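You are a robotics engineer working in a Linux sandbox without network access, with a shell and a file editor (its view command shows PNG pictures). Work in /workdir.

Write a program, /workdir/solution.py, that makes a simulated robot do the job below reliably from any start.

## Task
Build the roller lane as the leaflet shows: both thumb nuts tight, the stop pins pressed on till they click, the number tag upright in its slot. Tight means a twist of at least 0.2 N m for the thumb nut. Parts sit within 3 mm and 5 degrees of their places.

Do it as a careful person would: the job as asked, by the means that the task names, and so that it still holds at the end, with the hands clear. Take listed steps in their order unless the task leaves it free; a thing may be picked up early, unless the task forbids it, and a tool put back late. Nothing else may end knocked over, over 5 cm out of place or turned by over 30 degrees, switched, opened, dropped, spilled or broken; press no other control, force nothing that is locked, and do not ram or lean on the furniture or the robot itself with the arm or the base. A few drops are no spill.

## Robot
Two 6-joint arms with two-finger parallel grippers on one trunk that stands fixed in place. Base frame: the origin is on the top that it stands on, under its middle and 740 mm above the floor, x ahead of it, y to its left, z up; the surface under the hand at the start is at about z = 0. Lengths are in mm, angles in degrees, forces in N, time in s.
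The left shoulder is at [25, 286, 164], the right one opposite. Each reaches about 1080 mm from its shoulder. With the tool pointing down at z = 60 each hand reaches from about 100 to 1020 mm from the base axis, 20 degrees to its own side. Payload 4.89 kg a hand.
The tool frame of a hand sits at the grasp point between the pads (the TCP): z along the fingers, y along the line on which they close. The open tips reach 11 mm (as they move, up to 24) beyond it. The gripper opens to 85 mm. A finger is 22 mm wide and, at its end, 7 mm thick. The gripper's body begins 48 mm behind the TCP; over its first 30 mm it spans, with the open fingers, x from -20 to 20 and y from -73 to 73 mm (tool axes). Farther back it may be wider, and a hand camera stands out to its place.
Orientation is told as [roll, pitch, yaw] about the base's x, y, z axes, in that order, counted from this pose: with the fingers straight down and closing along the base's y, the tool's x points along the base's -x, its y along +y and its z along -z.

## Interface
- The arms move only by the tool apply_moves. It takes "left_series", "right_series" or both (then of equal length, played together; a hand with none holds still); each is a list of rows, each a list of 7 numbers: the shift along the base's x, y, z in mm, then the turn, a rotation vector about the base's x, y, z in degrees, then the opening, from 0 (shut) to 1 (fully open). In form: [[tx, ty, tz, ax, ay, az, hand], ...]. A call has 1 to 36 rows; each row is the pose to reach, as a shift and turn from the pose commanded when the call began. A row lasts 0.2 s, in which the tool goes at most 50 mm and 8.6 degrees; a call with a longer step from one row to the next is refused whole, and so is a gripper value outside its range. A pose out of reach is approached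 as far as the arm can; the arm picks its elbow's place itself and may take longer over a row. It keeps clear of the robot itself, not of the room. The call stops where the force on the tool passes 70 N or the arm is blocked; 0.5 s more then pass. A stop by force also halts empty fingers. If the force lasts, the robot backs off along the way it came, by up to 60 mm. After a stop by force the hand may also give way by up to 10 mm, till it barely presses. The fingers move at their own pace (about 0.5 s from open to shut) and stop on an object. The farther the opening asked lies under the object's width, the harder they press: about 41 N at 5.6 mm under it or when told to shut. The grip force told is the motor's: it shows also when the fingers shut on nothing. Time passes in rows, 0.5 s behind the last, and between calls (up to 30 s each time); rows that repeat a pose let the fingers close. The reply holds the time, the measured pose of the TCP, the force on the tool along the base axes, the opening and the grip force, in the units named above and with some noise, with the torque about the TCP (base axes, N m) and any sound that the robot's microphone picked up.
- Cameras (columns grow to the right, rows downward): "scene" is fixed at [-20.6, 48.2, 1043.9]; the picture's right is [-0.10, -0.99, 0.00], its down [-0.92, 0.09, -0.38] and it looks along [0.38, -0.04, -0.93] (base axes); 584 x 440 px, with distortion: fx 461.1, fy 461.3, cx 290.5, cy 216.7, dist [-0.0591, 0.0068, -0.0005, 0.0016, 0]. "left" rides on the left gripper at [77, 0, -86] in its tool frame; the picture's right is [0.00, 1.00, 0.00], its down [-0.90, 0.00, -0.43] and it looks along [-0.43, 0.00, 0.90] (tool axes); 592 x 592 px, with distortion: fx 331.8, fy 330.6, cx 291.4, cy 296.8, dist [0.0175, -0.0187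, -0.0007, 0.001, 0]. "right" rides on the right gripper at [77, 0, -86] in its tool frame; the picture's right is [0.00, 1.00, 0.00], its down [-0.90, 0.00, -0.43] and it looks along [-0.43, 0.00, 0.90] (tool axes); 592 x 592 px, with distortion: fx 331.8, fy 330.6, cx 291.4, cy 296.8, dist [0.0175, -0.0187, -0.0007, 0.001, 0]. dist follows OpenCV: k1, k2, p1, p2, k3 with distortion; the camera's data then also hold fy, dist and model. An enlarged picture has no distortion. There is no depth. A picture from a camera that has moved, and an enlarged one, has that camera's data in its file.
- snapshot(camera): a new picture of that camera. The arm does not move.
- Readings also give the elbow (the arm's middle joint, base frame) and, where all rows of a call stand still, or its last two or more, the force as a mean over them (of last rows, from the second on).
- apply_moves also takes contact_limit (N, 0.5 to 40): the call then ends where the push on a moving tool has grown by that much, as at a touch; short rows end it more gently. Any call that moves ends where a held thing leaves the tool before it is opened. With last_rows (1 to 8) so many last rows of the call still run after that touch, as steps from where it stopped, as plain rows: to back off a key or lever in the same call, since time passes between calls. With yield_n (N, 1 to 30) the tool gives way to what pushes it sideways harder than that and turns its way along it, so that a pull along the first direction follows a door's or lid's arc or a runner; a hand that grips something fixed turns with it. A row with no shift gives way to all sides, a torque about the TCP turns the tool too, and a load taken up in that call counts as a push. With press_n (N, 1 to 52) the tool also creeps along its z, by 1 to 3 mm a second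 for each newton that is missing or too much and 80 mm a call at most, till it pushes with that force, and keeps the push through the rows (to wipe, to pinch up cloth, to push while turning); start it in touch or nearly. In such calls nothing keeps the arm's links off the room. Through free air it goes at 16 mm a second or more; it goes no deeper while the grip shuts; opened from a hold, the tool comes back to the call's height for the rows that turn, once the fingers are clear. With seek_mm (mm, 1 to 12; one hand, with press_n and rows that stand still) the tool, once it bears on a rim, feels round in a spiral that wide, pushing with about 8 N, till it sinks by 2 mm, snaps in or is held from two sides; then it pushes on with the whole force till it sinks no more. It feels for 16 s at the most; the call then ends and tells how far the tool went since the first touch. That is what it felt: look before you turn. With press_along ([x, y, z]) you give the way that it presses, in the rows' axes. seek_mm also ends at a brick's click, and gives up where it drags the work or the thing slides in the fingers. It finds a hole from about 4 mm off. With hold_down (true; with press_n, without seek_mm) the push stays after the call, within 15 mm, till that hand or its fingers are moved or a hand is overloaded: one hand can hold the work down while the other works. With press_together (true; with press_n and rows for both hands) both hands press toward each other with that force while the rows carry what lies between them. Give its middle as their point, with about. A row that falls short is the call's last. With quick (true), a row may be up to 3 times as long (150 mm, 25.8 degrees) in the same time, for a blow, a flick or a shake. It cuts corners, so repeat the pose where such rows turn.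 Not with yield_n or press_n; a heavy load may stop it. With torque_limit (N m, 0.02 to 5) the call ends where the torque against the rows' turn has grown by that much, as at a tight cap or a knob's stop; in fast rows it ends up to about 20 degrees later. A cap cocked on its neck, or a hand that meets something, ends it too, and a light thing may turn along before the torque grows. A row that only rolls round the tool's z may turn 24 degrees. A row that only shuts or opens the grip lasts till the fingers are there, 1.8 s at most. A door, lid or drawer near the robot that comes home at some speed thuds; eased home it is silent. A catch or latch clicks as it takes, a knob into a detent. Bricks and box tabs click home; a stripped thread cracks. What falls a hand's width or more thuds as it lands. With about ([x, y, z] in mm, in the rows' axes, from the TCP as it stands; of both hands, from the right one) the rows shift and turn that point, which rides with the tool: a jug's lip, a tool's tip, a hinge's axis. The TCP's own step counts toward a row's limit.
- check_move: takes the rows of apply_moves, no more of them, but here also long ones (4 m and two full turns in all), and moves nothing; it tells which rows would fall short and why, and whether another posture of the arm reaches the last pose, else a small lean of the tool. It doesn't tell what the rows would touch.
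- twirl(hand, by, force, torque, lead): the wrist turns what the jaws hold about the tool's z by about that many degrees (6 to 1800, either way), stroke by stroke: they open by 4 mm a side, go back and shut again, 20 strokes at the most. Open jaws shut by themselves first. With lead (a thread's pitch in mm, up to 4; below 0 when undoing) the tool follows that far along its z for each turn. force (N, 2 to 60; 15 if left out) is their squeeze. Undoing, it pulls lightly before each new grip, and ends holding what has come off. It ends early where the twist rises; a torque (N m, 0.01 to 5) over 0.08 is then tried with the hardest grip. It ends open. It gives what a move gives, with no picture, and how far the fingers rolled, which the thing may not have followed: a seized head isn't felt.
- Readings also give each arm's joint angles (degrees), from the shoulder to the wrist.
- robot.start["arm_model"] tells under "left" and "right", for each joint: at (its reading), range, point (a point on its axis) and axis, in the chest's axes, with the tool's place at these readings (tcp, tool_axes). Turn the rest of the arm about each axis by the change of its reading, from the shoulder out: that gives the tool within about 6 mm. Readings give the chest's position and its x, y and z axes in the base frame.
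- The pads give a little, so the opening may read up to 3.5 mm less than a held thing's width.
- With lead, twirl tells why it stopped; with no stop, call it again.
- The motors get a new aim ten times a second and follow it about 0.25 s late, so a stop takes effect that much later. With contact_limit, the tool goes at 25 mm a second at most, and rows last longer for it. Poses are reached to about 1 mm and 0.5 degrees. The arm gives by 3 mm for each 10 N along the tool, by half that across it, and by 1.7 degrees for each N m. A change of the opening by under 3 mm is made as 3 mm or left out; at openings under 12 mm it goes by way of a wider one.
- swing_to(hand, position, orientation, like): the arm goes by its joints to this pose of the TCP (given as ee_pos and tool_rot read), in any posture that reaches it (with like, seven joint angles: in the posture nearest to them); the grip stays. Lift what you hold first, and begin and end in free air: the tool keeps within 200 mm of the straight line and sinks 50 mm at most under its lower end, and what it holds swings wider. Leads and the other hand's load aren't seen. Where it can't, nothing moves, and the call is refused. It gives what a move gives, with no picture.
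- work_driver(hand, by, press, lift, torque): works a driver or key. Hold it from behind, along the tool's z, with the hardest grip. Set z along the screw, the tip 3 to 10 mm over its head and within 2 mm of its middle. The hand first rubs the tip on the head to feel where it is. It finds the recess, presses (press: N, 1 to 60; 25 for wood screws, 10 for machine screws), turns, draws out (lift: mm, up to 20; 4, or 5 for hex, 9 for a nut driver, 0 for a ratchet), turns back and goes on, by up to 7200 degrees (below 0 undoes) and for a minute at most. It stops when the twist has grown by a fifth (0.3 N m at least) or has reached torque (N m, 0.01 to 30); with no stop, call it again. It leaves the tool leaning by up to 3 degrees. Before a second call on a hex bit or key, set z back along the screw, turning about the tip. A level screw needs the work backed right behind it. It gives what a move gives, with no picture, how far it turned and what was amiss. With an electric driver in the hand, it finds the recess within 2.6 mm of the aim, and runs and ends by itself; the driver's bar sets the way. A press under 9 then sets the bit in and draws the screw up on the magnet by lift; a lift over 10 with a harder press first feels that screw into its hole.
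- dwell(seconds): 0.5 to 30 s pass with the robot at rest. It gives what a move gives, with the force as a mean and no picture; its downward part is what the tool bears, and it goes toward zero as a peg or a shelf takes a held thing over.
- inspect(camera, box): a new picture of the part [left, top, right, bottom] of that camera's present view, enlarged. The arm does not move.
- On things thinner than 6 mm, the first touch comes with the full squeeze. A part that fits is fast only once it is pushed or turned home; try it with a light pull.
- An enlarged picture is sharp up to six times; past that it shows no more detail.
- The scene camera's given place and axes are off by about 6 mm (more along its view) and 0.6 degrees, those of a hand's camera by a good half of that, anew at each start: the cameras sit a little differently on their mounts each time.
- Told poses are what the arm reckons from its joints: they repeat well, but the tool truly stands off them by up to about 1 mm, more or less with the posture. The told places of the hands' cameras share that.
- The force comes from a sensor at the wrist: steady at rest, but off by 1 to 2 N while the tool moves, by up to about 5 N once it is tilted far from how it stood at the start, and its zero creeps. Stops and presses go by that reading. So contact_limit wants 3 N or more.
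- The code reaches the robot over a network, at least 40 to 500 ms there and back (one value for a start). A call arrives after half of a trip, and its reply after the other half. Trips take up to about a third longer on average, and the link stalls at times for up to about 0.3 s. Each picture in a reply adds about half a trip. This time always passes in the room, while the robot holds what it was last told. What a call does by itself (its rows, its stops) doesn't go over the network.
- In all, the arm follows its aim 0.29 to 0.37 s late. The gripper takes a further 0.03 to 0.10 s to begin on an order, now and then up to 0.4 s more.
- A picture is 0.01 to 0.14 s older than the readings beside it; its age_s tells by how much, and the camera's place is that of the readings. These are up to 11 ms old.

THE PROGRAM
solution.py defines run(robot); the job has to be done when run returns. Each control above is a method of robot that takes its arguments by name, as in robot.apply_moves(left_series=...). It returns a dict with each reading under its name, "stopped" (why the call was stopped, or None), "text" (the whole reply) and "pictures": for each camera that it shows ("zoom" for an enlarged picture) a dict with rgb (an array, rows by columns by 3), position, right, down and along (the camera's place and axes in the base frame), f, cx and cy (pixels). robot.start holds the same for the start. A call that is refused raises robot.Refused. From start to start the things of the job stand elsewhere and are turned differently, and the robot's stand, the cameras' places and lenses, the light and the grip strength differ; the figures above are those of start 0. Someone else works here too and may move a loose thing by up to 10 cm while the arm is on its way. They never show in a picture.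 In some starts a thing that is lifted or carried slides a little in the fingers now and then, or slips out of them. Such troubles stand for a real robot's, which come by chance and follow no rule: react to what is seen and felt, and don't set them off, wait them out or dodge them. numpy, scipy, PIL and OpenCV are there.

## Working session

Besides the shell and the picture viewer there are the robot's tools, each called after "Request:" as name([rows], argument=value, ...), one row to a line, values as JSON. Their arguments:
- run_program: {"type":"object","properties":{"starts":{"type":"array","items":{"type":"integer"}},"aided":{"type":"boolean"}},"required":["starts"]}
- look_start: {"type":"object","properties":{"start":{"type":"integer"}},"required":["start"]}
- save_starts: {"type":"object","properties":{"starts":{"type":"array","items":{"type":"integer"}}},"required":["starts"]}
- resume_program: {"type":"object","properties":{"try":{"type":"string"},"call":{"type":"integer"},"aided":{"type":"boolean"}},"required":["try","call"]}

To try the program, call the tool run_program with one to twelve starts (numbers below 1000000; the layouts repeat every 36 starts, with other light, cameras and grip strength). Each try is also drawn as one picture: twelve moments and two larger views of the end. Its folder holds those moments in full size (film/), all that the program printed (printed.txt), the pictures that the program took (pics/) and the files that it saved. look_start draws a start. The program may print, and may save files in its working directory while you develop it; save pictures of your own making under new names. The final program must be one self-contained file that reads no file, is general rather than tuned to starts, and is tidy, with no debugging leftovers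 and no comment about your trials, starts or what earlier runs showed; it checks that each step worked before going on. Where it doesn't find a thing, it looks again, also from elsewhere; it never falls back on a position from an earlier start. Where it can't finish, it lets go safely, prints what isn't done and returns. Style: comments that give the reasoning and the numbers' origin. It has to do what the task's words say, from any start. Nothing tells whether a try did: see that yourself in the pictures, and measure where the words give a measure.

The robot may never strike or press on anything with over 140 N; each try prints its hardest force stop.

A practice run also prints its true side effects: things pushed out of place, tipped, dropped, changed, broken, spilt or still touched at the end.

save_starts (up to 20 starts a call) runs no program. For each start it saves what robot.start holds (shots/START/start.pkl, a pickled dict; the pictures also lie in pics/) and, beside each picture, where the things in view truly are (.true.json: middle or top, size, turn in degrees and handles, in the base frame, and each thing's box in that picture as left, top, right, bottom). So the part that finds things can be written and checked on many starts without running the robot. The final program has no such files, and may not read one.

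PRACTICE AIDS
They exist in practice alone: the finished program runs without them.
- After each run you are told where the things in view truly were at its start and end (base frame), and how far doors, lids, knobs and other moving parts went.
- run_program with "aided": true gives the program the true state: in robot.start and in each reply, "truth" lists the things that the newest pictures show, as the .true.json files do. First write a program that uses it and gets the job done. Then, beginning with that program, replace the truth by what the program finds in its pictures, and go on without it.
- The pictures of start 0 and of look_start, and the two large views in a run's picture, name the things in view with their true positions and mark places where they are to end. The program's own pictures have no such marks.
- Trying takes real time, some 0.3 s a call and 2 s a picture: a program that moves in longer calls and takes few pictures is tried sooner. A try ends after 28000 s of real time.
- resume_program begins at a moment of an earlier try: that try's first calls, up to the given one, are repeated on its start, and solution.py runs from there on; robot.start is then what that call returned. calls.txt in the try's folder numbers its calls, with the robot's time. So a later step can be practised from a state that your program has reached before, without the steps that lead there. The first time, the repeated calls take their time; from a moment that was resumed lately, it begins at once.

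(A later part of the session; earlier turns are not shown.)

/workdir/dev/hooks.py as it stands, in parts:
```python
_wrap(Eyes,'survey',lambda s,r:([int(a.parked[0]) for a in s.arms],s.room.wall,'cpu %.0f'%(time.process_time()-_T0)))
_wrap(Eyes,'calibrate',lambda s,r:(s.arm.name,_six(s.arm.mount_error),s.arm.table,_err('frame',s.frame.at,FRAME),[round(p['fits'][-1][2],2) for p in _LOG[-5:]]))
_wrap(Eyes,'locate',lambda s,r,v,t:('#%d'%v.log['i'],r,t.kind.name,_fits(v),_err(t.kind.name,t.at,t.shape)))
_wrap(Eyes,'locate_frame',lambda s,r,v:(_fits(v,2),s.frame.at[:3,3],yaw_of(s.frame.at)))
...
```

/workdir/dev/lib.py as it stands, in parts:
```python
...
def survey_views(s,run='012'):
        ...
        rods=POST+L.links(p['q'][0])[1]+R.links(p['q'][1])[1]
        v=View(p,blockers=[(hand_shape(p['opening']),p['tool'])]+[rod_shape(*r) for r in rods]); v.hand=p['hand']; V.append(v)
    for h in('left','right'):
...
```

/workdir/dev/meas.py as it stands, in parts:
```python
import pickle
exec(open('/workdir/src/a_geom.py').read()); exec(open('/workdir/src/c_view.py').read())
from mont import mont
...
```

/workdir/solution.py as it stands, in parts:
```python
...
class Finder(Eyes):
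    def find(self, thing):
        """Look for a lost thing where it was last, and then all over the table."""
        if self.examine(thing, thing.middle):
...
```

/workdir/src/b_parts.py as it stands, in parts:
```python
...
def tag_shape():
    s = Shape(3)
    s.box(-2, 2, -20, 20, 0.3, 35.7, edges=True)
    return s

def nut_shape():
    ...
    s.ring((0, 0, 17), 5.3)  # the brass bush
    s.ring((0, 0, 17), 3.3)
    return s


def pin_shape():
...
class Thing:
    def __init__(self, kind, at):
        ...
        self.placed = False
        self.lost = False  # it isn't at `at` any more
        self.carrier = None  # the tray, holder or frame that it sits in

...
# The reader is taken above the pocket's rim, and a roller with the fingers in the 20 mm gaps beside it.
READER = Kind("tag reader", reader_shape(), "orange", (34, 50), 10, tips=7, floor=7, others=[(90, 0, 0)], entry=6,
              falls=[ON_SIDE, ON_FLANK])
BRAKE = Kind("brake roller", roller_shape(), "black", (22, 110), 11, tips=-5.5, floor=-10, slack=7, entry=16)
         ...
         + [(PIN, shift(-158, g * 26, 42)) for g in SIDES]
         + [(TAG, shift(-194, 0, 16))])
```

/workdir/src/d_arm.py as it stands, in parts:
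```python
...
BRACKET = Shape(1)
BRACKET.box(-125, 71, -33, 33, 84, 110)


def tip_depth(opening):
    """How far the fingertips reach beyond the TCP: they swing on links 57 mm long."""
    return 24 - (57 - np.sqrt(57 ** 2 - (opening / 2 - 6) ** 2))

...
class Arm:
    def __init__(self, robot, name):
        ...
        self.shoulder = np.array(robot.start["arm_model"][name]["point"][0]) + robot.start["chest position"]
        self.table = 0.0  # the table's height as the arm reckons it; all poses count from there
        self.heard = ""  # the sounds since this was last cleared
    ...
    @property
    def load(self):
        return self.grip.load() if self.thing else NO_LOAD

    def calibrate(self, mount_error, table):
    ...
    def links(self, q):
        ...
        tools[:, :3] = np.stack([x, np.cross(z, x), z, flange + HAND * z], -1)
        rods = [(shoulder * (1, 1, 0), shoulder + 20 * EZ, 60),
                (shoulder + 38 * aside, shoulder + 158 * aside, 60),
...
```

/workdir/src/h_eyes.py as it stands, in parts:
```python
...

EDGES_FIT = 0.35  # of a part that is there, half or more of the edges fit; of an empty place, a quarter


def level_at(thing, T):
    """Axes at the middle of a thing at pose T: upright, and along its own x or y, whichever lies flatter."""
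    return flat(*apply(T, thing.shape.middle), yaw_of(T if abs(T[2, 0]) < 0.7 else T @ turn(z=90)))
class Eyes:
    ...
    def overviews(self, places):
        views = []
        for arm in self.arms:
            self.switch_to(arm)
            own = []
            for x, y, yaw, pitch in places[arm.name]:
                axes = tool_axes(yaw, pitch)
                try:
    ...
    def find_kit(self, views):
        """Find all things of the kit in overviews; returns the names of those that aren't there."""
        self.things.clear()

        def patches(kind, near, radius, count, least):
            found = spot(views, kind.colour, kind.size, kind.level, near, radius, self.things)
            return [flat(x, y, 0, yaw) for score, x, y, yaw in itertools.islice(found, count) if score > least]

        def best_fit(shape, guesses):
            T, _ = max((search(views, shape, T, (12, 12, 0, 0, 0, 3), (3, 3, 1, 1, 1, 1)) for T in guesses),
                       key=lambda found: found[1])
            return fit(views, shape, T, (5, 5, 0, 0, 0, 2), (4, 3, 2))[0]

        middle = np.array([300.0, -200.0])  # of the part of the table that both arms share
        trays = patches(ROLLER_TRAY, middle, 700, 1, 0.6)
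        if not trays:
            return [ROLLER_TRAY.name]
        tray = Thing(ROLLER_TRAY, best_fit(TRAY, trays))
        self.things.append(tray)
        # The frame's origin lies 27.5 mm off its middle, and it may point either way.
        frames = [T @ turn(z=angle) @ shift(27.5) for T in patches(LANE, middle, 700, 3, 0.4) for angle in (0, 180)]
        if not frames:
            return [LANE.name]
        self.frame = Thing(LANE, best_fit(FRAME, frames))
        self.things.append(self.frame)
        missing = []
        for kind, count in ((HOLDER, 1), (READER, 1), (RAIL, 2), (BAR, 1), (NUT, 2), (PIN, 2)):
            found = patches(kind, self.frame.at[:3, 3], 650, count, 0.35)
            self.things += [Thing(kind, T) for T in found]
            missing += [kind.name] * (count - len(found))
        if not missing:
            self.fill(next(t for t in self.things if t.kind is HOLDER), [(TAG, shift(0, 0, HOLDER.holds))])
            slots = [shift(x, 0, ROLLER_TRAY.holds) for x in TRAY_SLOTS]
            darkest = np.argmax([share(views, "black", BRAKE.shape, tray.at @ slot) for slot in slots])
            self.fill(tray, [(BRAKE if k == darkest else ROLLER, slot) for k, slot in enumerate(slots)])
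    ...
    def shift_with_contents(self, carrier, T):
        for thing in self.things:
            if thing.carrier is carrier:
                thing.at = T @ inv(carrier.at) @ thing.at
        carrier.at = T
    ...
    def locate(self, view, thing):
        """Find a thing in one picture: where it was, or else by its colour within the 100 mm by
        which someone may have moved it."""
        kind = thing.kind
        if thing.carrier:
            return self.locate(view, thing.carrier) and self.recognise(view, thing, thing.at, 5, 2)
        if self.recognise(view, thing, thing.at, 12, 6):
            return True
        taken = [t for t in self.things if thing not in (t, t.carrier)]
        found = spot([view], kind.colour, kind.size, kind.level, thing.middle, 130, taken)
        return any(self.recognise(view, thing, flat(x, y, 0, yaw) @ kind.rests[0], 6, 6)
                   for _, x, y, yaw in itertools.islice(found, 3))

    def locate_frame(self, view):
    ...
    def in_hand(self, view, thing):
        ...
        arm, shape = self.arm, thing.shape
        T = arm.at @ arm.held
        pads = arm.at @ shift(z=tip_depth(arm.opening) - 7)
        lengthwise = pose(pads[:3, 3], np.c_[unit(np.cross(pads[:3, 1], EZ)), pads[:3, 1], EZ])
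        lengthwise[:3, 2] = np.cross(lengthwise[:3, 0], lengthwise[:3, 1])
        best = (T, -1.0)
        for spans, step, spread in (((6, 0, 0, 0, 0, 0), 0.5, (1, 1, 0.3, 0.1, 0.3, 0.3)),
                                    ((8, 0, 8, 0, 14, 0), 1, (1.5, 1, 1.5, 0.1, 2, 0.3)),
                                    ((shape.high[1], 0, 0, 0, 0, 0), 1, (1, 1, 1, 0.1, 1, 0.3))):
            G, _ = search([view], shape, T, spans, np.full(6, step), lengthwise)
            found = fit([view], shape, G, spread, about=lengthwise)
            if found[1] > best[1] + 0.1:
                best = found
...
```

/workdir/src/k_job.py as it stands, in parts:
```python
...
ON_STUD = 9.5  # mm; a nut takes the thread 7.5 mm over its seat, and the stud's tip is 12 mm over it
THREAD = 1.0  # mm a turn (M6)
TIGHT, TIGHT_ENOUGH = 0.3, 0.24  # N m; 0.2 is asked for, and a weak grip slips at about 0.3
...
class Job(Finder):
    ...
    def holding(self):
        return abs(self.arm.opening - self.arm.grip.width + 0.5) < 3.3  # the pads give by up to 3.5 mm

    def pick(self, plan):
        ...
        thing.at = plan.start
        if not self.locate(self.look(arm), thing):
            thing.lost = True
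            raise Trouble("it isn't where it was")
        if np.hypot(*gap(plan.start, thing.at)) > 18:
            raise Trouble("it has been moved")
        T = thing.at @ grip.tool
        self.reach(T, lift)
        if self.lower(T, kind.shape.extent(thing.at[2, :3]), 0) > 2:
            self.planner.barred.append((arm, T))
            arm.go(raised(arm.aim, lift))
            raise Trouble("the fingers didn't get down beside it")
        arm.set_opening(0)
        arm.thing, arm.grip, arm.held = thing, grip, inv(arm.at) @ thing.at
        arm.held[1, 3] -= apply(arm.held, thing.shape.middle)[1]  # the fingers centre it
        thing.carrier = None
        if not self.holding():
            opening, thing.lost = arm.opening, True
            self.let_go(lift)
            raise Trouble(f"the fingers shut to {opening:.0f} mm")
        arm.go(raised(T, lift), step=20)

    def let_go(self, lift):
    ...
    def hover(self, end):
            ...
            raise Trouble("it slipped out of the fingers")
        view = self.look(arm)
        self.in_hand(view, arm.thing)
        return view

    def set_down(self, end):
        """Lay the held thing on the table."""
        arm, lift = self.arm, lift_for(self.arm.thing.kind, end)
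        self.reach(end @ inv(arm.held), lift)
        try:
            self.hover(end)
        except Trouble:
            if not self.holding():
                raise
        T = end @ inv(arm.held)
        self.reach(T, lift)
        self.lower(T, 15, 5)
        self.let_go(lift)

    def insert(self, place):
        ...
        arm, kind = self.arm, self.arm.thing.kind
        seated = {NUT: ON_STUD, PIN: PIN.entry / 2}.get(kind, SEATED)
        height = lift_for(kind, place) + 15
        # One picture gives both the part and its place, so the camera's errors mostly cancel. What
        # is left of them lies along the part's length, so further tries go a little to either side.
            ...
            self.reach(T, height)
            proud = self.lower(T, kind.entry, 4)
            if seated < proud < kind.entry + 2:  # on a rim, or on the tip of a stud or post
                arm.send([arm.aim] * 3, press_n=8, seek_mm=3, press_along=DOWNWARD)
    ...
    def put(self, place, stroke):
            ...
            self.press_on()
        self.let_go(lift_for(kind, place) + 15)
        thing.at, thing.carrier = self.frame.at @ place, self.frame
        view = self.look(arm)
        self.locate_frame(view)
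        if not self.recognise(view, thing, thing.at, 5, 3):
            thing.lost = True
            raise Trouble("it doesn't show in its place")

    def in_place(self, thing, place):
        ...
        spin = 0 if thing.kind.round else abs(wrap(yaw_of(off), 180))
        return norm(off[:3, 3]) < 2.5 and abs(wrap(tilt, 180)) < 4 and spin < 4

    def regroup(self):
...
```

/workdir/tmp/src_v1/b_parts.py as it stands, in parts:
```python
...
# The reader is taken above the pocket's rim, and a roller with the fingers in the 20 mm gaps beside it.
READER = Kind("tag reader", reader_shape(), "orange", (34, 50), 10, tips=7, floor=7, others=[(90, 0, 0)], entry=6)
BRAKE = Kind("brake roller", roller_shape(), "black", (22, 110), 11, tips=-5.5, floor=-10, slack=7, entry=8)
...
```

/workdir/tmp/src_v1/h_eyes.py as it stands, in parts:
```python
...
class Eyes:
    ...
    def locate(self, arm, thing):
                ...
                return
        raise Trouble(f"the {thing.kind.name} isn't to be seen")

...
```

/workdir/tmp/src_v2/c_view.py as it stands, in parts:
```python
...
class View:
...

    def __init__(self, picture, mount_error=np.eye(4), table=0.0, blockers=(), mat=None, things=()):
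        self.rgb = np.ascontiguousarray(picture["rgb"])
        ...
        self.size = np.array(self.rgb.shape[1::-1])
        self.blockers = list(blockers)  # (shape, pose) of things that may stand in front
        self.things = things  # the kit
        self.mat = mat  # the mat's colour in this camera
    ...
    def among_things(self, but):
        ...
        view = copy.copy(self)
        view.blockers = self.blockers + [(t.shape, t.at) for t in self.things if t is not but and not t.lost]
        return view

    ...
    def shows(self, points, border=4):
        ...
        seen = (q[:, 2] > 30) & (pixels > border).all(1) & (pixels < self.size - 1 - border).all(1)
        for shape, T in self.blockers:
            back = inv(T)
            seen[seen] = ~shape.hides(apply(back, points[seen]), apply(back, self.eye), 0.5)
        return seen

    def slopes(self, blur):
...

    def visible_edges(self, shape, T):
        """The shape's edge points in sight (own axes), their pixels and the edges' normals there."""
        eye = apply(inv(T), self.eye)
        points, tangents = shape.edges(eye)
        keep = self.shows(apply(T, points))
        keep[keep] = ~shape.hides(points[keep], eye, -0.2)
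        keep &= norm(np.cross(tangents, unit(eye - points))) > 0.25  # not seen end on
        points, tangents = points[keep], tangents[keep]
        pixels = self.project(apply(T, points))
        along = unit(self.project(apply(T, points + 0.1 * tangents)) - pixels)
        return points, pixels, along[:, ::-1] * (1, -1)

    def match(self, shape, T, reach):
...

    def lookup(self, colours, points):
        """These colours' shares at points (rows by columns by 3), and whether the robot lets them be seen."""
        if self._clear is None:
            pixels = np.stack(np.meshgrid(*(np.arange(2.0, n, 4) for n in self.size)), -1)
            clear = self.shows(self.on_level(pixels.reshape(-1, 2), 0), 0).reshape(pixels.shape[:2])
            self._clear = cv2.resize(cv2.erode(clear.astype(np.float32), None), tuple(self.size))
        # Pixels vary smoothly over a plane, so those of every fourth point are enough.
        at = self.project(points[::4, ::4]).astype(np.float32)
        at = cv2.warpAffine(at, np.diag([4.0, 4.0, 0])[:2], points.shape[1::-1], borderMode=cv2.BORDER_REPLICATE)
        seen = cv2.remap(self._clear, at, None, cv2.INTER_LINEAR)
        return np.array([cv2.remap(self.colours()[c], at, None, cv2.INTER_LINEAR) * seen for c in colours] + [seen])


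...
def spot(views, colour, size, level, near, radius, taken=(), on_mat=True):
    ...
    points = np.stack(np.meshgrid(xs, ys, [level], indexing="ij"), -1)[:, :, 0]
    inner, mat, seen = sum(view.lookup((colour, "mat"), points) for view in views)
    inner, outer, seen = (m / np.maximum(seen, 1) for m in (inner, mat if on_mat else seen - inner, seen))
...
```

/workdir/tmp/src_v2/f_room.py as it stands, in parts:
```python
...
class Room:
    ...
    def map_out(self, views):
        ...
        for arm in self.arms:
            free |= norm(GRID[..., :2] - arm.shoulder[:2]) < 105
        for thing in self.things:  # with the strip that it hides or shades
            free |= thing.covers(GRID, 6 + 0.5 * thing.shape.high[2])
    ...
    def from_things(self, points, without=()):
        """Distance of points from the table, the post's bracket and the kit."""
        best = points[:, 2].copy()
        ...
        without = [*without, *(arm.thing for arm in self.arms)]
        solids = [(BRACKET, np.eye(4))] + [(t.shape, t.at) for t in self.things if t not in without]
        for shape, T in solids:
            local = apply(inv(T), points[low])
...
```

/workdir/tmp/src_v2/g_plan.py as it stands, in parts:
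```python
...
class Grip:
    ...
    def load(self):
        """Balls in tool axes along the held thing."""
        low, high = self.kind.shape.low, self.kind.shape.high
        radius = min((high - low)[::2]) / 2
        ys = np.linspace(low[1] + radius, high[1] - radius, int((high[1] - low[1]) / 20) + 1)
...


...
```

```bash
cd /workdir; cp -r src tmp/src_v3; python3 - <<'E'
import re
def sub(f,a,b,n=1):
    s=open(f).read(); assert s.count(a)>=1,(f,a); assert n!=1 or s.count(a)==1,(f,a,s.count(a)); open(f,'w').write(s.replace(a,b))
# parts
sub('src/b_parts.py','''    s.box(-2, 2, -20, 20, 0.3, 35.7, edges=True)
''','''    s.box(-2, 2, -20, 20, 0.3, 35.7, edges=True)
''')
sub('src/b_parts.py','''    s.ring((0, 0, 17), 3.3)
''','''    s.ring((0, 0, 17), 3.3)
    s.ring((0, 0, 0), 7)
    s.ring((0, 0, 0), 3.3)
''')
sub('src/b_parts.py','''others=[(90, 0, 0)], entry=6,
              falls=[ON_SIDE, ON_FLANK])''','''others=[(90, 0, 0)], entry=6)''')
sub('src/b_parts.py','''        self.lost = False  # it isn't at `at` any more
''','''        self.loose = kind in (NUT, PIN)  # it has yet to be tightened or pressed on
        self.lost = False  # it isn't at `at` any more
        self.examined = False  # `at` is fresh from pictures from several sides
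''')
# arm
sub('src/d_arm.py','''BRACKET.box(-125, 71, -33, 33, 84, 110)
''','''BRACKET.box(-125, 71, -33, 33, 84, 110)
# Each arm's base overhangs the table, and low parts may lie partly under it.
BASE_RADIUS = 104.0
OVERHANG = Shape(1)
OVERHANG.drum((0, 0, 65), 60, BASE_RADIUS, outlines=False)
''')
sub('src/d_arm.py','''        self.table = 0.0  # the table's''','''        self.base = self.shoulder * (1, 1, 0)
        self.table = 0.0  # the table's''')
sub('src/d_arm.py','''rods = [(shoulder * (1, 1, 0), shoulder + 20 * EZ, 60),''','''rods = [(self.base + 0 * out, shoulder + 20 * EZ, 60),''')
sub('src/d_arm.py','''        return self.grip.load() if self.thing else NO_LOAD
''','''        """Balls in tool axes along the held thing."""
        if not self.thing:
            return NO_LOAD
        low, high = self.thing.shape.low, self.thing.shape.high
        radius = min((high - low)[::2]) / 2
        ys = np.linspace(low[1] + radius, high[1] - radius, int((high[1] - low[1]) / 20) + 1)
        return np.c_[apply(self.held, [(0, y, low[2] + radius) for y in ys]), np.full(len(ys), radius)]
''')
s=open('src/g_plan.py').read(); i=s.index('\n    def load(self):'); j=s.index('\n\ndef grips'); open('src/g_plan.py','w').write(s[:i]+s[j:])
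# room
sub('src/f_room.py','''            free |= norm(GRID[..., :2] - arm.shoulder[:2]) < 105
''','''            free |= norm(GRID - arm.base) < BASE_RADIUS
''')
sub('src/f_room.py','''        for thing in self.things:
            if thing is not without:
''','''        for arm in self.arms:
            free &= norm(GRID - arm.base) > BASE_RADIUS
        for thing in self.things:
            if thing is not without:
''')
sub('src/f_room.py','''the post's bracket and the kit."""''','''the post's bracket, the arms' bases and the kit."""''')
sub('src/f_room.py','''        solids = [(BRACKET, np.eye(4))] + [(t.shape, t.at) for t in self.things if t not in without]
        for shape, T in solids:''','''        fixed = [(BRACKET, np.eye(4))] + [(OVERHANG, pose(arm.base)) for arm in self.arms]
        for shape, T in fixed + [(t.shape, t.at) for t in self.things if t not in without]:''')
# eyes
sub('src/h_eyes.py','''        best = (T, -1.0)
        for spans, step, spread in (((6, 0, 0, 0, 0, 0), 0.5,''','''        best = (T, -1.0)
        for spans, step, spread in (((6, 2, 0, 0, 0, 0), 0.5,''')
sub('src/h_eyes.py','''            G, _ = search([view], shape, T, spans, np.full(6, step), lengthwise)
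            found = fit([view], shape, G, spread, about=lengthwise)
''','''            T, _ = search([view], shape, best[0], spans, np.full(6, step), lengthwise)
            found = fit([view], shape, T, spread, about=lengthwise)
''')
sub('src/h_eyes.py','''        T = arm.at @ arm.held
        pads =''','''        pads =''')
sub('src/h_eyes.py','''        best = (T, -1.0)
''','''        best = (arm.at @ arm.held, -1.0)
''')
E
cat > dev/t22.py <<'E'
# in_hand replays vs truth
exec(open('/workdir/dev/lib.py').read())
rows=[]
for f in sorted(glob.glob('/workdir/runs/024_*/log.pkl')):
    run=f.split('/')[-2]; L=load_log(run); J=Job(Fake(0)); J.things[:]=[Thing(KINDS[n],T) for n,T,_ in L[-1]['things']]
    for p0,p in zip(L,L[1:]):
        if p0['tag']=='pick' and p['held'] and p['truth']:
            set_state(J,p); t=J.things[p['held'][0]]; k=t.kind
            if k is TAG: continue
            a=J.arm; a.thing=t; a.held=inv(a.at)@t.at; h0=a.held.copy()
            tr=min([x for x in p['truth'] if x['name']==k.name],key=lambda x:norm(t.middle-x['centre']),default=None)
            if tr is None: continue
            e0=t.at[:3,:3].T@(t.middle-tr['centre'])
            try: J.in_hand(jview(J,p),t)
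            except Trouble as e: print(run,p['i'],k.name,'FAIL',e0); continue
            e=t.at[:3,:3].T@(t.middle-tr['centre']); rows.append(e)
            if norm(e)>2.5 or gap(h0,a.held)[1]>3: print(run,p['i'],k.name,'before',e0.round(1),'after',e.round(1),'deg %.1f'%gap(h0,a.held)[1],tr['foot_top_z'])
print(len(rows),np.std(rows,0),np.mean(rows,0))
E
time python3 dev/t22.py; python3 dev/t6.py "[8,14,17,19,26,30]"
```

```text
024_start17 16 brake roller FAIL [-0.15 -0.85 -3.15]
024_start17 23 lane roller FAIL [-0.1  -2.02 -3.  ]
024_start19 16 brake roller FAIL [ 0.44 -0.47 -3.  ]
024_start19 50 stop bar FAIL [ 1.09  6.74 18.93]
139 [0.7  0.74 0.46] [-0.12 -0.09 -0.1 ]
8 L40s(8) L L L L L L Ls Ls L L L L R10 R 2s
14 L10 L L L L L L20 Ls Ls L R R R R R 1s
17 L L10 L L L L R20 Rs Rs R R L L L10 R 2s
19 L L L L L L R20 R10s Rs R[105] R Rs R R R 1s
26 R L L L L L L Ls Ls L nut? L L L10 R 1s
30 L L L L L L R20 Rs Rs R nut? R R L R 2s
real	0m40.181s
user	0m38.933s
sys	0m2.276s
```

```bash
cd /workdir; cat > src/i_find.py <<'E'


# ----------------------------------------------------------------------------------------------
# Finding a thing again that has fallen or been moved, however it lies now.
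# ----------------------------------------------------------------------------------------------

NEARBY = 130  # mm; someone may move a thing by 100
STEP = 3.0  # mm between the places that are tried
SLOPES = np.linspace(-0.3, 0.3, 21)  # along a thing that has one end up on something
FOUND_FIT = 0.42


def relief(things, points):
    """The height of the table, or of what stands on it, at these points of the table."""
    top, levels = np.zeros(len(points)), np.arange(1, 80, 2)
    for thing in things:
        near = norm(points[:, :2] - thing.middle[:2]) < norm(thing.shape.high - thing.shape.low) / 2
        columns = apply(inv(thing.at), (points[near, None] + levels[:, None] * EZ).reshape(-1, 3))
        inside = thing.shape.distance(columns).reshape(-1, len(levels)) < 0
        top[near] = np.maximum(top[near], ((levels + 1) * inside).max(1))
    return top


def landings(views, kind, rest, middles, ground, count):
    """Let the thing come down on the ground at all these places, turned every way. Returns the poses
    at which its colour and its edges show best."""
    shape = kind.shape
    centred = pose(-rest[:3, :3] @ shape.middle, rest[:3, :3])
    half = np.array([shape.extent(axis) for axis in rest[:3, :3]]) / 2
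    # Its underside, as the lowest point inside it over each of three rows of stations.
    columns = half * np.stack(np.meshgrid((-0.6, 0, 0.6), np.linspace(-0.95, 0.95, int(half[1] / 4) + 3),
                                          np.linspace(-1, 1, 21), indexing="ij"), -1)
    inside = shape.distance(apply(inv(centred), columns.reshape(-1, 3))).reshape(columns.shape[:3]) < 0.1
    under = columns[:, :, 0].copy()
    under[..., 2] = np.where(inside, columns[..., 2], np.inf).min(-1)
    core = half * [(x, y, 0.3) for x in (-0.5, 0.5) for y in (-0.6, -0.2, 0.2, 0.6)]
    upright = kind.round and abs(rest[2, 2]) > 0.9
    found = []
    for yaw in [0] if upright else np.arange(0, 360 if kind.round else 180, np.degrees(1.3 * STEP / half.max())):
        Q = rot((0, 0, yaw))
        needed = (ground(middles[:, None, None] + under * (1, 1, 0) @ Q.T) - under[..., 2]).max(1)
        heights = np.array([(needed - slope * under[0, :, 1]).max(1) + 3 * abs(slope) for slope in SLOPES])
        slopes = SLOPES[heights.argmin(0)]
        places = middles + heights.min(0)[:, None] * EZ

        def laid(points):
            return places[:, None] + points @ Q.T + (slopes[:, None] * points[:, 1])[..., None] * EZ

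        inner, seen = sum(view.sample((kind.colour,), laid(core)).sum(2) for view in views)
        colour = inner / np.maximum(seen, 1.5 * len(core))
        keep = np.flatnonzero(colour > 0.35)
        if len(keep) == 0:
            continue
        places, slopes, edges = places[keep], slopes[keep], np.zeros(len(keep))
        for view in views:
            T = pose(np.median(places, 0), Q) @ centred
            points, _, normals = view.own_edges(shape, T)
            every = len(points) // 60 + 1
            strength = view.edge_strength(view.project(laid(apply(centred, points[::every]))), normals[None, ::every], 2)
            edges += (strength / (strength + 2 * EDGE)).mean(1)
        score = edges * np.minimum(colour[keep], 0.8)
        found += [(score[k], pose(places[k], Q @ rot((np.degrees(np.arctan(slopes[k])), 0, 0))) @ centred)
                  for k in np.argsort(-score)[:20]]
    best = []
    for _, T in sorted(found, key=lambda landing: -landing[0]):
        if len(best) < count and not any(same_place(kind, T, other, 7) for other in best):
            best.append(T)
    return best


def same_place(kind, A, B, within):
    """Whether both ends of a thing lie that near at two poses, whichever end is which."""
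    ends = kind.shape.middle + np.outer(SIDES, (EZ if kind.round else EY) * (kind.shape.high - kind.shape.middle))
    a, b = apply(A, ends), apply(B, ends)
    return norm(a - b).max() < within or (not kind.round and norm(a - b[::-1]).max() < within)


class Finder(Eyes):
    def find(self, thing):
        """Look for a lost thing where it was last, and then all over the table."""
        bulky = thing.kind in (LANE, ROLLER_TRAY)
        if not bulky and self.examine(thing, thing.middle):
            return
        for places in OVERVIEWS:
            views = self.overviews(places)
            if bulky:
                T = self.find_trough(views, thing.kind, thing.middle, 2 * NEARBY, self.others(thing))
                if T is not None:
                    return self.take_note(thing, T)
            elif any(self.examine(thing, place) for place in self.sightings(views, thing)):
                return
        raise Gone(f"the {thing.kind.name} isn't to be seen")

    def others(self, thing):
        return [t for t in self.things if thing not in (t, t.carrier) and not t.lost]

    def sightings(self, views, thing):
        """Places worth a close look: patches of its colour, new ones first, and the frame and the tray."""
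        kind, found = thing.kind, []
        for rest in kind.rests:
            size = np.round([kind.shape.extent(axis) for axis in rest[:3, :3]])
            for score, x, y, _ in itertools.islice(spot(views, kind.colour, size[:2], 0.7 * size[2], thing.middle, 900,
                                                        self.others(thing)), 8):
                place = np.array([x, y, 0])
                found.append((score * (0.5 if self.room.heights[cells(place)] else 1), place))
        places = []
        for _, place in sorted(found, key=lambda patch: -patch[0]):
            if len(places) < 3 and all(norm(place - other) > NEARBY / 2 for other in places):
                places.append(place)
        return places + [apply(t.at, (x, 0, 0)) for t in self.things for x in {LANE: (-110, 60), ROLLER_TRAY: (0,)}.get(t.kind, ())]

    def examine(self, thing, place):
        """Look at this place from three sides, with an arm that can, and take note if the thing is there."""
        target = place * (1, 1, 0) + 20 * EZ
        self.switch_to(max(self.arms, key=lambda arm: (len(self.around(arm, target, 260, 3)), arm is self.arm)))
        if not self.arm.calibrated:
            self.calibrate()
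        views = [view.among_things(but=thing) for view in self.look_around(target, 260, 3)]
        quality, T = self.best_pose(views, thing, place) if len(views) > 1 else (0, None)
        if quality > FOUND_FIT:
            self.take_note(thing, self.right_way_up(views, T) if thing.kind is TAG else T)
        return quality > FOUND_FIT

    def best_pose(self, views, thing, place):
        """(share of the edges that fit, pose) for the way the thing most likely lies near this place."""
        kind, shape, others = thing.kind, thing.shape, self.others(thing)
        steps = np.arange(-NEARBY - shape.high[1], NEARBY + shape.high[1], STEP)
        grid = place * (1, 1, 0) + np.stack(np.meshgrid(steps, steps, [0], indexing="ij"), -1)[:, :, 0]
        heights = relief(others, grid.reshape(-1, 3)).reshape(grid.shape[:2])

        def ground(points):
            index = np.clip(((points - grid[0, 0]) / STEP + 0.5).astype(int), 0, len(steps) - 1)
            return heights[index[..., 0], index[..., 1]]

        middles = grid[norm(grid - place * (1, 1, 0)) < NEARBY]
        guesses = [T for rest in kind.rests for T in landings(views, kind, rest, middles, ground, 8 // len(kind.rests))]
        # The relief has no slots and holes, so these are tried by themselves, with the thing home or not.
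        seats = [t.at @ seat for t in others for seat in seats_in(t.kind, kind)]
        guesses += [raised(T, height) for T in seats for height in np.arange(0, kind.entry, 14)
                    if norm(T[:2, 3] - place[:2]) < NEARBY]

        def plausible(T):
            middle = apply(T, shape.middle)
            return (share(views, kind.colour, shape, T) > 0.4 or kind.holds) and not (
                any(same_place(kind, T, other, 3) for other in thing.not_at)
                or any(t.shape.distance(apply(inv(t.at), [middle]))[0] < 0 for t in others if t.kind.tips))

        fits = [self.refine(views, thing, T) for T in guesses if plausible(T)]
        return max(((quality, T) for T, quality in fits if plausible(T)), key=lambda found: found[0], default=(0, None))

    def refine(self, views, thing, T):
        """Fit the thing's edges with all its motions free."""
        shape = thing.shape
        pitch = min(np.degrees(2 / max(shape.high - shape.middle)), 8)  # moves its ends by 2 mm
        roll = 0 if shape is ROLLER.shape else 8
        for spans in ((0, 0, 8, 3 * pitch, 2 * roll, 0), (3, 3, 2, pitch, roll, pitch)):
            T, _ = search(views, shape, T, spans, (1.5, 1.5, 2, pitch, 8, pitch / 2), level_at(thing, T))
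        return fit(views, shape, T, (2, 2, 2, pitch, roll, pitch), (2, 1.5, 1, 0.7), level_at(thing, T))

    def right_way_up(self, views, T):
        """A tag's edges are the same upside down, but its dark number is on its upper half."""
        face = np.array([(2 * np.sign(T[2, 0]), y, z) for y in range(-12, 13, 2) for z in range(20, 33, 2)])
        flipped = T @ shift(z=36) @ turn(x=180)
        if abs(T[2, 0]) < 0.7:
            return T
        return min(T, flipped, key=lambda P: sum(view.sample(("white",), apply(P, face)[None])[0].sum() for view in views))

    def take_note(self, thing, T):
        """Keep the pose that was found: turned as near as may be to the last one, and level if it is on the table."""
        kind = thing.kind
        if kind.shape is ROLLER.shape:
            T = pose(T[:3, 3], np.c_[unit(np.cross(T[:3, 1], EZ)), T[:3, 1], np.cross(unit(np.cross(T[:3, 1], EZ)), T[:3, 1])])
        if kind is ROLLER_TRAY or kind is HOLDER:
            T = min(T, T @ turn(z=180), key=lambda P: gap(P, thing.at)[1])
        self.shift_with_contents(thing, T)
        thing.lost, thing.examined, thing.carrier = False, True, None
E
python3 - <<'E'
def sub(f,a,b,n=1):
    s=open(f).read(); assert s.count(a)>=1,(f,a); assert n!=1 or s.count(a)==1,(f,a,s.count(a)); open(f,'w').write(s.replace(a,b))
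sub('/workdir/src/b_parts.py','''         + [(TAG, shift(-194, 0, 16))])
''','''         + [(TAG, shift(-194, 0, 16))])


def seats_in(carrier, kind):
    """The places in a frame, tray or holder that take this kind of thing."""
    if carrier is LANE:
        return [place for part, place in STEPS if part.shape is kind.shape]
    if carrier is ROLLER_TRAY and kind.shape is ROLLER.shape:
        return [shift(x, 0, carrier.holds) for x in TRAY_SLOTS]
    return [shift(0, 0, carrier.holds)] if (carrier, kind) == (HOLDER, TAG) else []
''')
sub('/workdir/src/b_parts.py','''        self.carrier = None  # the tray''','''        self.not_at = []  # poses at which the fingers felt nothing
        self.carrier = None  # the tray''')
sub('/workdir/src/c_view.py','''    def visible_edges(self, shape, T):
        """The shape's edge points in sight (own axes), their pixels and the edges' normals there."""
        eye = apply(inv(T), self.eye)
        points, tangents = shape.edges(eye)
        keep = self.shows(apply(T, points))
        keep[keep] = ~shape.hides(points[keep], eye, -0.2)
        keep &= norm(np.cross(tangents, unit(eye - points))) > 0.25  # not seen end on
        points, tangents = points[keep], tangents[keep]
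        pixels = self.project(apply(T, points))
        along = unit(self.project(apply(T, points + 0.1 * tangents)) - pixels)
        return points, pixels, along[:, ::-1] * (1, -1)
''','''    def own_edges(self, shape, T):
        """The shape's edge points that face the camera (own axes), their pixels and the edges' normals there."""
        eye = apply(inv(T), self.eye)
        points, tangents = shape.edges(eye)
        keep = ~shape.hides(points, eye, -0.2) & (norm(np.cross(tangents, unit(eye - points))) > 0.25)  # not end on
        points, tangents = points[keep], tangents[keep]
        pixels = self.project(apply(T, points))
        along = unit(self.project(apply(T, points + 0.1 * tangents)) - pixels)
        return points, pixels, along[:, ::-1] * (1, -1)

    def visible_edges(self, shape, T):
        """Those of them that nothing else hides."""
        edges = self.own_edges(shape, T)
        keep = self.shows(apply(T, edges[0]))
        return [values[keep] for values in edges]
''')
sub('/workdir/src/c_view.py','''    def lookup(self, colours, points):
        """These colours' shares at points (rows by columns by 3), and whether the robot lets them be seen."""
        if self._clear is None:
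            pixels = np.stack(np.meshgrid(*(np.arange(2.0, n, 4) for n in self.size)), -1)
            clear = self.shows(self.on_level(pixels.reshape(-1, 2), 0), 0).reshape(pixels.shape[:2])
            self._clear = cv2.resize(cv2.erode(clear.astype(np.float32), None), tuple(self.size))
        # Pixels vary smoothly over a plane, so those of every fourth point are enough.
        at = self.project(points[::4, ::4]).astype(np.float32)
        at = cv2.warpAffine(at, np.diag([4.0, 4.0, 0])[:2], points.shape[1::-1], borderMode=cv2.BORDER_REPLICATE)
        seen = cv2.remap(self._clear, at, None, cv2.INTER_LINEAR)
        return np.array([cv2.remap(self.colours()[c], at, None, cv2.INTER_LINEAR) * seen for c in colours] + [seen])
''','''    def lookup(self, colours, points):
        """These colours' shares at points (rows by columns by 3), and whether the robot lets them be seen."""
        if self._clear is None:
            pixels = np.stack(np.meshgrid(*(np.arange(2.0, n, 4) for n in self.size)), -1)
            clear = ~self.behind(self.robot_parts, self.on_level(pixels.reshape(-1, 2), 0)).reshape(pixels.shape[:2])
            self._clear = cv2.resize(cv2.erode(clear.astype(np.float32), None), tuple(self.size))
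        at = self.project(points).astype(np.float32)
        seen = cv2.remap(self._clear, at, None, cv2.INTER_LINEAR)
        return np.array([cv2.remap(self.colours()[c], at, None, cv2.INTER_LINEAR) * seen for c in colours] + [seen])
''')
sub('/workdir/src/c_view.py','''        for shape, T in self.blockers:
            back = inv(T)
            seen[seen] = ~shape.hides(apply(back, points[seen]), apply(back, self.eye), 0.5)
        return seen
''','''        seen[seen] = ~self.behind(self.blockers, points[seen])
        return seen

    def behind(self, solids, points):
        hidden = np.zeros(len(points), bool)
        for shape, T in solids:
            back = inv(T)
            hidden[~hidden] = shape.hides(apply(back, points[~hidden]), apply(back, self.eye), 0.5)
        return hidden
''')
sub('/workdir/src/c_view.py','''table=0.0, blockers=(), mat=None''','''table=0.0, robot_parts=(), mat=None''')
sub('/workdir/src/c_view.py','''        self.blockers = list(blockers)  # (shape, pose) of things that may stand in front
''','''        self.blockers = self.robot_parts = list(robot_parts)  # (shape, pose) of what may stand in front
''')
sub('/workdir/src/c_view.py','''        view.blockers = self.blockers + [(t.shape, t.at) for t in self.things if t is not but and not t.lost]
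''','''        view.blockers = self.robot_parts + [(t.shape, t.at) for t in self.things if t is not but and not t.lost]
''')
sub('/workdir/src/i_find.py','view.sample(','view.lookup(',2)
sub('/workdir/dev/lib.py','View(p,blockers=','View(p,robot_parts=')
sub('/workdir/src/h_eyes.py','''        def patches(kind, near, radius, count, least):
            found = spot(views, kind.colour, kind.size, kind.level, near, radius, self.things)
            return [flat(x, y, 0, yaw) for score, x, y, yaw in itertools.islice(found, count) if score > least]

        def best_fit(shape, guesses):
            T, _ = max((search(views, shape, T, (12, 12, 0, 0, 0, 3), (3, 3, 1, 1, 1, 1)) for T in guesses),
                       key=lambda found: found[1])
            return fit(views, shape, T, (5, 5, 0, 0, 0, 2), (4, 3, 2))[0]

        middle = np.array([300.0, -200.0])  # of the part of the table that both arms share
        trays = patches(ROLLER_TRAY, middle, 700, 1, 0.6)
        if not trays:
            return [ROLLER_TRAY.name]
        tray = Thing(ROLLER_TRAY, best_fit(TRAY, trays))
        self.things.append(tray)
        # The frame's origin lies 27.5 mm off its middle, and it may point either way.
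        frames = [T @ turn(z=angle) @ shift(27.5) for T in patches(LANE, middle, 700, 3, 0.4) for angle in (0, 180)]
        if not frames:
            return [LANE.name]
        self.frame = Thing(LANE, best_fit(FRAME, frames))
        self.things.append(self.frame)
        missing = []
        for kind, count in ((HOLDER, 1), (READER, 1), (RAIL, 2), (BAR, 1), (NUT, 2), (PIN, 2)):
            found = patches(kind, self.frame.at[:3, 3], 650, count, 0.35)
''','''        for kind in (ROLLER_TRAY, LANE):
            T = find_trough(views, kind, MID_TABLE, 700, self.things)
            if T is None:
                return [kind.name]
            self.things.append(Thing(kind, T))
        tray, self.frame = self.things
        missing = []
        for kind, count in ((HOLDER, 1), (READER, 1), (RAIL, 2), (BAR, 1), (NUT, 2), (PIN, 2)):
            found = patches(views, kind, self.frame.middle, 650, self.things, count, 0.35)
''')
sub('/workdir/src/h_eyes.py','''        self.things.clear()

''','''        self.things.clear()
''')
sub('/workdir/src/h_eyes.py','''

EDGES_FIT = 0.35  # of a part that is there, half or more of the edges fit; of an empty place, a quarter

''','''
MID_TABLE = np.array([300.0, -200.0])  # the middle of the part of the table that the arms reach
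EDGES_FIT = 0.35  # of a part that is there, half or more of the edges fit; of an empty place, a quarter


def patches(views, kind, near, radius, taken, count, least):
    """Poses on the table at which the colour and the size are those of this kind of thing."""
    found = spot(views, kind.colour, kind.size, kind.level, near, radius, taken)
    return [flat(x, y, 0, yaw) for score, x, y, yaw in itertools.islice(found, count) if score > least]


def find_trough(views, kind, near, radius, taken):
    """The pose of the frame or the tray in overviews, or None."""
    if kind is LANE:  # its origin lies 27.5 mm off its middle, and it may point either way
        guesses = [T @ turn(z=angle) @ shift(27.5)
                   for T in patches(views, kind, near, radius, taken, 3, 0.4) for angle in (0, 180)]
    else:
        guesses = patches(views, kind, near, radius, taken, 1, 0.6)
    if not guesses:
        return None
    T, _ = max((search(views, kind.shape, T, (12, 12, 0, 0, 0, 3), (3, 3, 1, 1, 1, 1)) for T in guesses),
               key=lambda found: found[1])
    return fit(views, kind.shape, T, (5, 5, 0, 0, 0, 2), (4, 3, 2))[0]

''')
sub('/workdir/src/i_find.py','self.find_trough(','find_trough(')
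sub('/workdir/src/h_eyes.py','''            slots = [shift(x, 0, ROLLER_TRAY.holds) for x in TRAY_SLOTS]
''','''            slots = seats_in(ROLLER_TRAY, ROLLER)
''')
sub('/workdir/src/h_eyes.py','''[(TAG, shift(0, 0, HOLDER.holds))])''','''[(TAG, *seats_in(HOLDER, TAG))])''')
sub('/workdir/src/h_eyes.py','''        if thing.carrier:
            return self.locate(view, thing.carrier) and self.recognise(view, thing, thing.at, 5, 2)
        if self.recognise(view, thing, thing.at, 12, 6):
            return True
        taken = [t for t in self.things if thing not in (t, t.carrier)]
        found = spot([view], kind.colour, kind.size, kind.level, thing.middle, 130, taken)
        return any(self.recognise(view, thing, flat(x, y, 0, yaw) @ kind.rests[0], 6, 6)
                   for _, x, y, yaw in itertools.islice(found, 3))
''','''        if thing.carrier:
            self.locate(view, thing.carrier)
        if self.recognise(view, thing, thing.at, *((5, 2) if thing.carrier or thing.examined else (12, 6))):
            return
        if not thing.examined:  # several pictures are surer than one
            thing.lost = True
            raise Trouble(f"the {thing.kind.name} isn't where it was")
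''')
sub('/workdir/src/h_eyes.py','''        """Find a thing in one picture: where it was, or else by its colour within the 100 mm by
        which someone may have moved it."""
        kind = thing.kind
''','''        """Measure a thing where it should be, after what it sits in."""
''')
# job
f='/workdir/src/k_job.py'
sub(f,'''        return abs(self.arm.opening - self.arm.grip.width + 0.5) < 3.3  # the pads give by up to 3.5 mm
''','''        width = self.arm.grip.width
        return max(width - 3.8, width / 3) < self.arm.opening < width + 2.8  # the pads give by up to 3.5 mm
''')
sub(f,'''        if not self.locate(self.look(arm), thing):
            thing.lost = True
            raise Trouble("it isn't where it was")
        if np.hypot(*gap(plan.start, thing.at)) > 18:
            raise Trouble("it has been moved")
''','''        self.locate(self.look(arm), thing)
        if np.hypot(*gap(plan.start, thing.at)) > 18:
            raise Trouble("it has been moved")
''')
sub(f,'''            self.planner.barred.append((arm, T))
            arm.go(raised(arm.aim, lift))
''','''            self.planner.barred.append((arm, T))
            thing.lost = True
            arm.go(raised(arm.aim, lift))
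''')
sub(f,'''        thing.carrier = None
        if not self.holding():
            opening, thing.lost = arm.opening, True
            self.let_go(lift)
            raise Trouble(f"the fingers shut to {opening:.0f} mm")
        arm.go(raised(T, lift), step=20)
''','''        thing.carrier, thing.examined = None, False
        if not self.holding():
            opening, thing.lost = arm.opening, True
            thing.not_at += [thing.at] * (opening < 1)
            self.let_go(lift)
            raise Trouble(f"the fingers shut to {opening:.0f} mm")
        self.draw_out(thing)
        arm.go(raised(arm.aim, lift), step=20)

    def draw_out(self, thing):
        """Take a thing out from under an arm's base. There is room to lift its near end by 7 mm; a
        roller's far end has to rise by 8 degrees more to pass over the tray's wall."""
        axis = apply(thing.at, thing.shape.middle + np.outer(np.linspace(-1, 1, 41), EY * thing.shape.high))
        for arm in self.arms:
            near = axis[norm((axis - arm.base)[:, :2]).argmin()]
            out = (near - arm.base) * (1, 1, 0)
            short = BASE_RADIUS + 4 + thing.shape.high[0] * norm(np.cross(unit(out), thing.at[:3, 1])) - norm(out)
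            if short > 0:
                lifted = shift(*2 * unit(out) + 7 * EZ) @ self.arm.aim
                lean = np.cross(unit(out), EZ) * (8 if thing.shape is ROLLER.shape else 0)
                tilted = pose(near) @ turn(*lean) @ pose(-near) @ lifted
                for T in (lifted, tilted, shift(*short * unit(out)) @ tilted):
                    self.arm.go(T, step=4)
''')
sub(f,'''        view = self.look(arm)
        self.in_hand(view, arm.thing)
        return view
''','''        view = self.look(arm)
        if arm.grip.width > 6:  # a tag that is seen edge on shows too little to be measured
            self.in_hand(view, arm.thing)
        if gap(arm.held, inv(arm.grip.tool))[1] > 12:
            raise Trouble("it has swivelled in the fingers")
        return view
''')
sub(f,'''        """Lay the held thing on the table."""
        arm, lift = self.arm, lift_for(self.arm.thing.kind, end)
        self.reach(end @ inv(arm.held), lift)
        try:
            self.hover(end)
        except Trouble:
            if not self.holding():
                raise
        T = end @ inv(arm.held)
        self.reach(T, lift)
        self.lower(T, 15, 5)
        self.let_go(lift)
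''','''        """Lay the held thing on the table. If it hangs askew, by 30 degrees say, the table levels it."""
        arm, thing = self.arm, self.arm.thing
        droop = thing.shape.high[1] / 2
        T, lift = end @ arm.grip.tool, lift_for(thing.kind, end) + droop
        self.reach(T, lift)
        self.lower(T, droop + 10, 5)
        self.let_go(lift)
        thing.at = end
''')
sub(f,'''        seated = {NUT: ON_STUD, PIN: PIN.entry / 2}.get(kind, SEATED)
''','''        seated = {NUT: ON_STUD, PIN: PIN.entry / 2, TAG: SLID}.get(kind, SEATED)
''')
sub(f,'''            proud = self.lower(T, kind.entry, 4)
            if seated < proud < kind.entry + 2:''','''            proud = self.lower(T, kind.entry + unseen, 4)
            if seated < proud < kind.entry + unseen + 2:''')
sub(f,'''        height = lift_for(kind, place) + 15
        # One''','''        unseen = SLID if kind is TAG else 0
        height = lift_for(kind, place) + 15
        # One''')
sub(f,'''THREAD = 1.0''','''SLID = 9.0  # mm by which a tag may have slid down between the pads unseen; it is held by 14
THREAD = 1.0''')
sub(f,'''        self.let_go(lift_for(kind, place) + 15)
        thing.at, thing.carrier = self.frame.at @ place, self.frame
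        view = self.look(arm)
        self.locate_frame(view)
        if not self.recognise(view, thing, thing.at, 5, 3):
            thing.lost = True
            raise Trouble("it doesn't show in its place")
''','''        self.let_go(lift_for(kind, place) + 15)
        thing.at, thing.carrier, thing.loose = self.frame.at @ place, self.frame, False
        view = self.look(arm)
        self.locate_frame(view)
        # A picture from above doesn't show how deep a tag sits, so it is looked at from all sides.
        thing.lost = kind is TAG or not self.recognise(view, thing, thing.at, 5, 3) or not self.in_place(thing, place)
''')
sub(f,'''        return norm(off[:3, 3]) < 2.5 and abs(wrap(tilt, 180)) < 4 and spin < 4
''','''        return norm(off[:3, 3]) < 2.5 and abs(wrap(tilt, 180)) < 4 and spin < 4 and not thing.loose
''')
E
cat > dev/x3.py <<'E'
# deliberate drops; the finder works in closed loop
_R=np.random.default_rng(); _DROP={'left':0}
DROP_P={READER:.5,BRAKE:.6,ROLLER:.25,RAIL:.4,NUT:.6,BAR:.5,PIN:.6,TAG:.7}
def _drop(self,where):
    arm=self.arm; _note(self,'DROP',arm.thing.kind.name,where); arm.thing.dropped=True
    arm.set_opening(arm.grip.opening+6); arm.set_opening(arm.grip.opening+6); arm.go(raised(arm.aim,40)); arm.set_opening(0)
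    arm.thing.at=raised(arm.at,-40)@arm.held; arm.thing.lost=True; arm.thing=None
    raise Trouble('dropped')
def _jit(self,T,mm,deg):
    c=pose(T[:3,3]); return shift(*_R.normal(0,mm,2))@c@turn(*_R.normal(0,deg,3))@inv(c)@T
_pick=Job.pick
def pick(self,plan):
    _pick(self,plan); arm=self.arm; t=arm.thing
    if not getattr(t,'dropped',0) and _R.random()<DROP_P[t.kind]:
        small=t.kind in(NUT,PIN,TAG)
        if _R.random()<(.7 if small else .5):
            T=raised(plan.start@plan.grip.tool,_R.uniform(25,55)); arm.go(_jit(self,T,4,12 if small else 2)); _drop(self,'origin')
        elif plan.final:
            T=plan.end@plan.grip.tool; self.reach(T,lift_for(t.kind,plan.end)+15)
            arm.go(_jit(self,raised(T,t.kind.entry+_R.uniform(8,25)),3,2)); _drop(self,'place')
Job.pick=pick
E
cat >> dev/hooks.py <<'E'
_bp=Finder.best_pose
def best_pose(self,views,thing,place):
    t0=time.process_time(); q,T=_bp(self,views,thing,place)
    views[-1].log['exam']=dict(n=len(views),thing=self.things.index(thing),place=place,q=q,T=T,carriers=[t.carrier and self.things.index(t.carrier) for t in self.things])
    tr=[t for v in views for t in (v.log['truth'] or []) if t['name']==thing.kind.name and all(norm(o.middle-t['centre'])>5 for o in self.things if o is not thing)]
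    _note(self,'EXAM #%d'%views[-1].log['i'],thing.kind.name,'q',q,*([] if T is None else [apply(T,thing.shape.middle).round(1),T[2,:3]]),'cpu %.0f'%(time.process_time()-t0),*[(t['centre'],t['tilt'],t['yaw']) for t in tr[:1]])
    return q,T
Finder.best_pose=best_pose
E
sed -i "s/^_wrap(Finder,'find'.*//; s/('#%d'%v.log\['i'\],r,t.kind.name/('#%d'%v.log['i'],t.kind.name/" dev/hooks.py
python3 - <<'E'
exec(open('/workdir/dev/lib.py').read())
for run,i,name in (('024_start10',23,'lane roller'),('024_start3',21,'lane roller')):
    L=load_log(run); print([(p['i'],p['tag'],p['lost']) for p in L[15:36]])
E
```

```text
[(15, 'pick', []), (16, 'hover', []), (17, 'put', []), (18, 'pick', []), (19, 'hover', []), (20, 'hover', []), (21, 'look_around', [12]), (22, 'look_around', [12]), (23, 'look_around', [12]), (24, 'pick', []), (25, 'hover', []), (26, 'put', []), (27, 'pick', []), (28, 'hover', []), (29, 'put', []), (30, 'pick', []), (31, 'look_around', [16]), (32, 'look_around', [16]), (33, 'look_around', [16]), (34, 'pick', []), (35, 'hover', [])]
[(15, 'pick', []), (16, 'hover', []), (17, 'put', []), (18, 'pick', []), (19, 'look_around', [12]), (20, 'look_around', [12]), (21, 'look_around', [12]), (22, 'pick', []), (23, 'hover', []), (24, 'put', []), (25, 'pick', []), (26, 'hover', []), (27, 'put', []), (28, 'pick', []), (29, 'hover', []), (30, 'put', []), (31, 'pick', []), (32, 'hover', []), (33, 'put', []), (34, 'pick', []), (35, 'hover', [])]
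```

```bash
cd /workdir; cat > dev/t23.py <<'E'
exec(open('/workdir/dev/lib.py').read())
for run,i in (('024_start10',23),('024_start10',33),('024_start3',21)):
    L=load_log(run); t0=time.time(); J=job_of(run,i,L); t1=time.time(); th=J.things[L[i]['lost'][0]]
    V=[jview(J,p).among_things(but=th) for p in L[i-2:i+1]]
    q,T=J.best_pose(V,th,th.middle)
    print(run,i,q,apply(T,th.shape.middle),T[2,:3],yaw_of(T),'%.1f %.1f'%(t1-t0,time.time()-t1))
t0=time.time(); print(J.find_kit(J.first),time.time()-t0)
E
python3 dev/t23.py
```

```text
024_start10 23 0.6410560010470603 [ 158.67 -240.5    12.42] [-0.    0.02  1.  ] 0.5467798892165594 1.1 7.5
024_start10 33 0.7554421170947154 [ 327.71 -197.58   24.6 ] [-0.    0.01  1.  ] 83.53240668483224 0.9 8.9
024_start3 21 0.7190511800913459 [ 349.65 -353.73   24.65] [-0.   -0.01  1.  ] 83.53236145619785 1.0 11.6
[] 14.963651418685913/workdir/src/i_find.py:41: RuntimeWarning: invalid value encountered in multiply
  needed = (ground(middles[:, None, None] + under * (1, 1, 0) @ Q.T) - under[..., 2]).max(1)
/workdir/src/i_find.py:132: RuntimeWarning: invalid value encountered in cast
  index = np.clip(((points - grid[0, 0]) / STEP + 0.5).astype(int), 0, len(steps) - 1)
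```

```bash
cd /workdir; python3 - <<'E'
def sub(f,a,b,n=1):
    s=open(f).read(); assert s.count(a)>=1,(f,a); assert n!=1 or s.count(a)==1,(f,a,s.count(a)); open(f,'w').write(s.replace(a,b))
f='/workdir/src/i_find.py'
sub(f,'''    under = columns[:, :, 0].copy()
    under[..., 2] = np.where(inside, columns[..., 2], np.inf).min(-1)
''','''    stations, underside = columns[:, :, 0] * (1, 1, 0), np.where(inside, columns[..., 2], np.inf).min(-1)
''')
sub(f,'''under * (1, 1, 0) @ Q.T) - under[..., 2]).max(1)''','''stations @ Q.T) - underside).max(1)''')
sub(f,'''slope * under[0, :, 1]''','''slope * stations[0, :, 1]''')
s=open(f).read(); i=s.index('    def take_note'); s=s[:i]+'''    def take_note(self, thing, T):
        """Keep the pose that was found, less a tilt or a height over the table that is within its errors."""
        kind, shape = thing.kind, thing.shape
        if shape is ROLLER.shape:  # how it is rolled means nothing
            across = unit(np.cross(T[:3, 1], EZ))
            T = pose(T[:3, 3], np.c_[across, T[:3, 1], np.cross(across, T[:3, 1])])
        if kind.holds:  # its contents keep their ends
            T = min(T, T @ turn(z=180), key=lambda P: gap(P, thing.at)[1])
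        up = kind.rest_of(T)[2, :3]
        if kind.round and abs(up[2]) < 0.9:
            T = T @ turn(z=np.degrees(np.arctan2(T[2, 1], T[2, 0]) - np.arctan2(up[1], up[0])))
        tilt, middle = np.cross(T[:3, :3] @ up, EZ), apply(T, shape.middle)
        if norm(tilt) * max(shape.high - shape.middle) < 1.5:
            T = pose(middle, rot(np.degrees(tilt))) @ pose(-middle) @ T
        bottom = T[2, 3] + shape.lowest(T[2, :3])
        self.shift_with_contents(thing, raised(T, -bottom) if bottom < 2.5 else T)
        thing.lost, thing.examined, thing.carrier = False, True, None
'''
open(f,'w').write(s)
E
./build.sh x dev/x3.py
```

```text
(no output)
```

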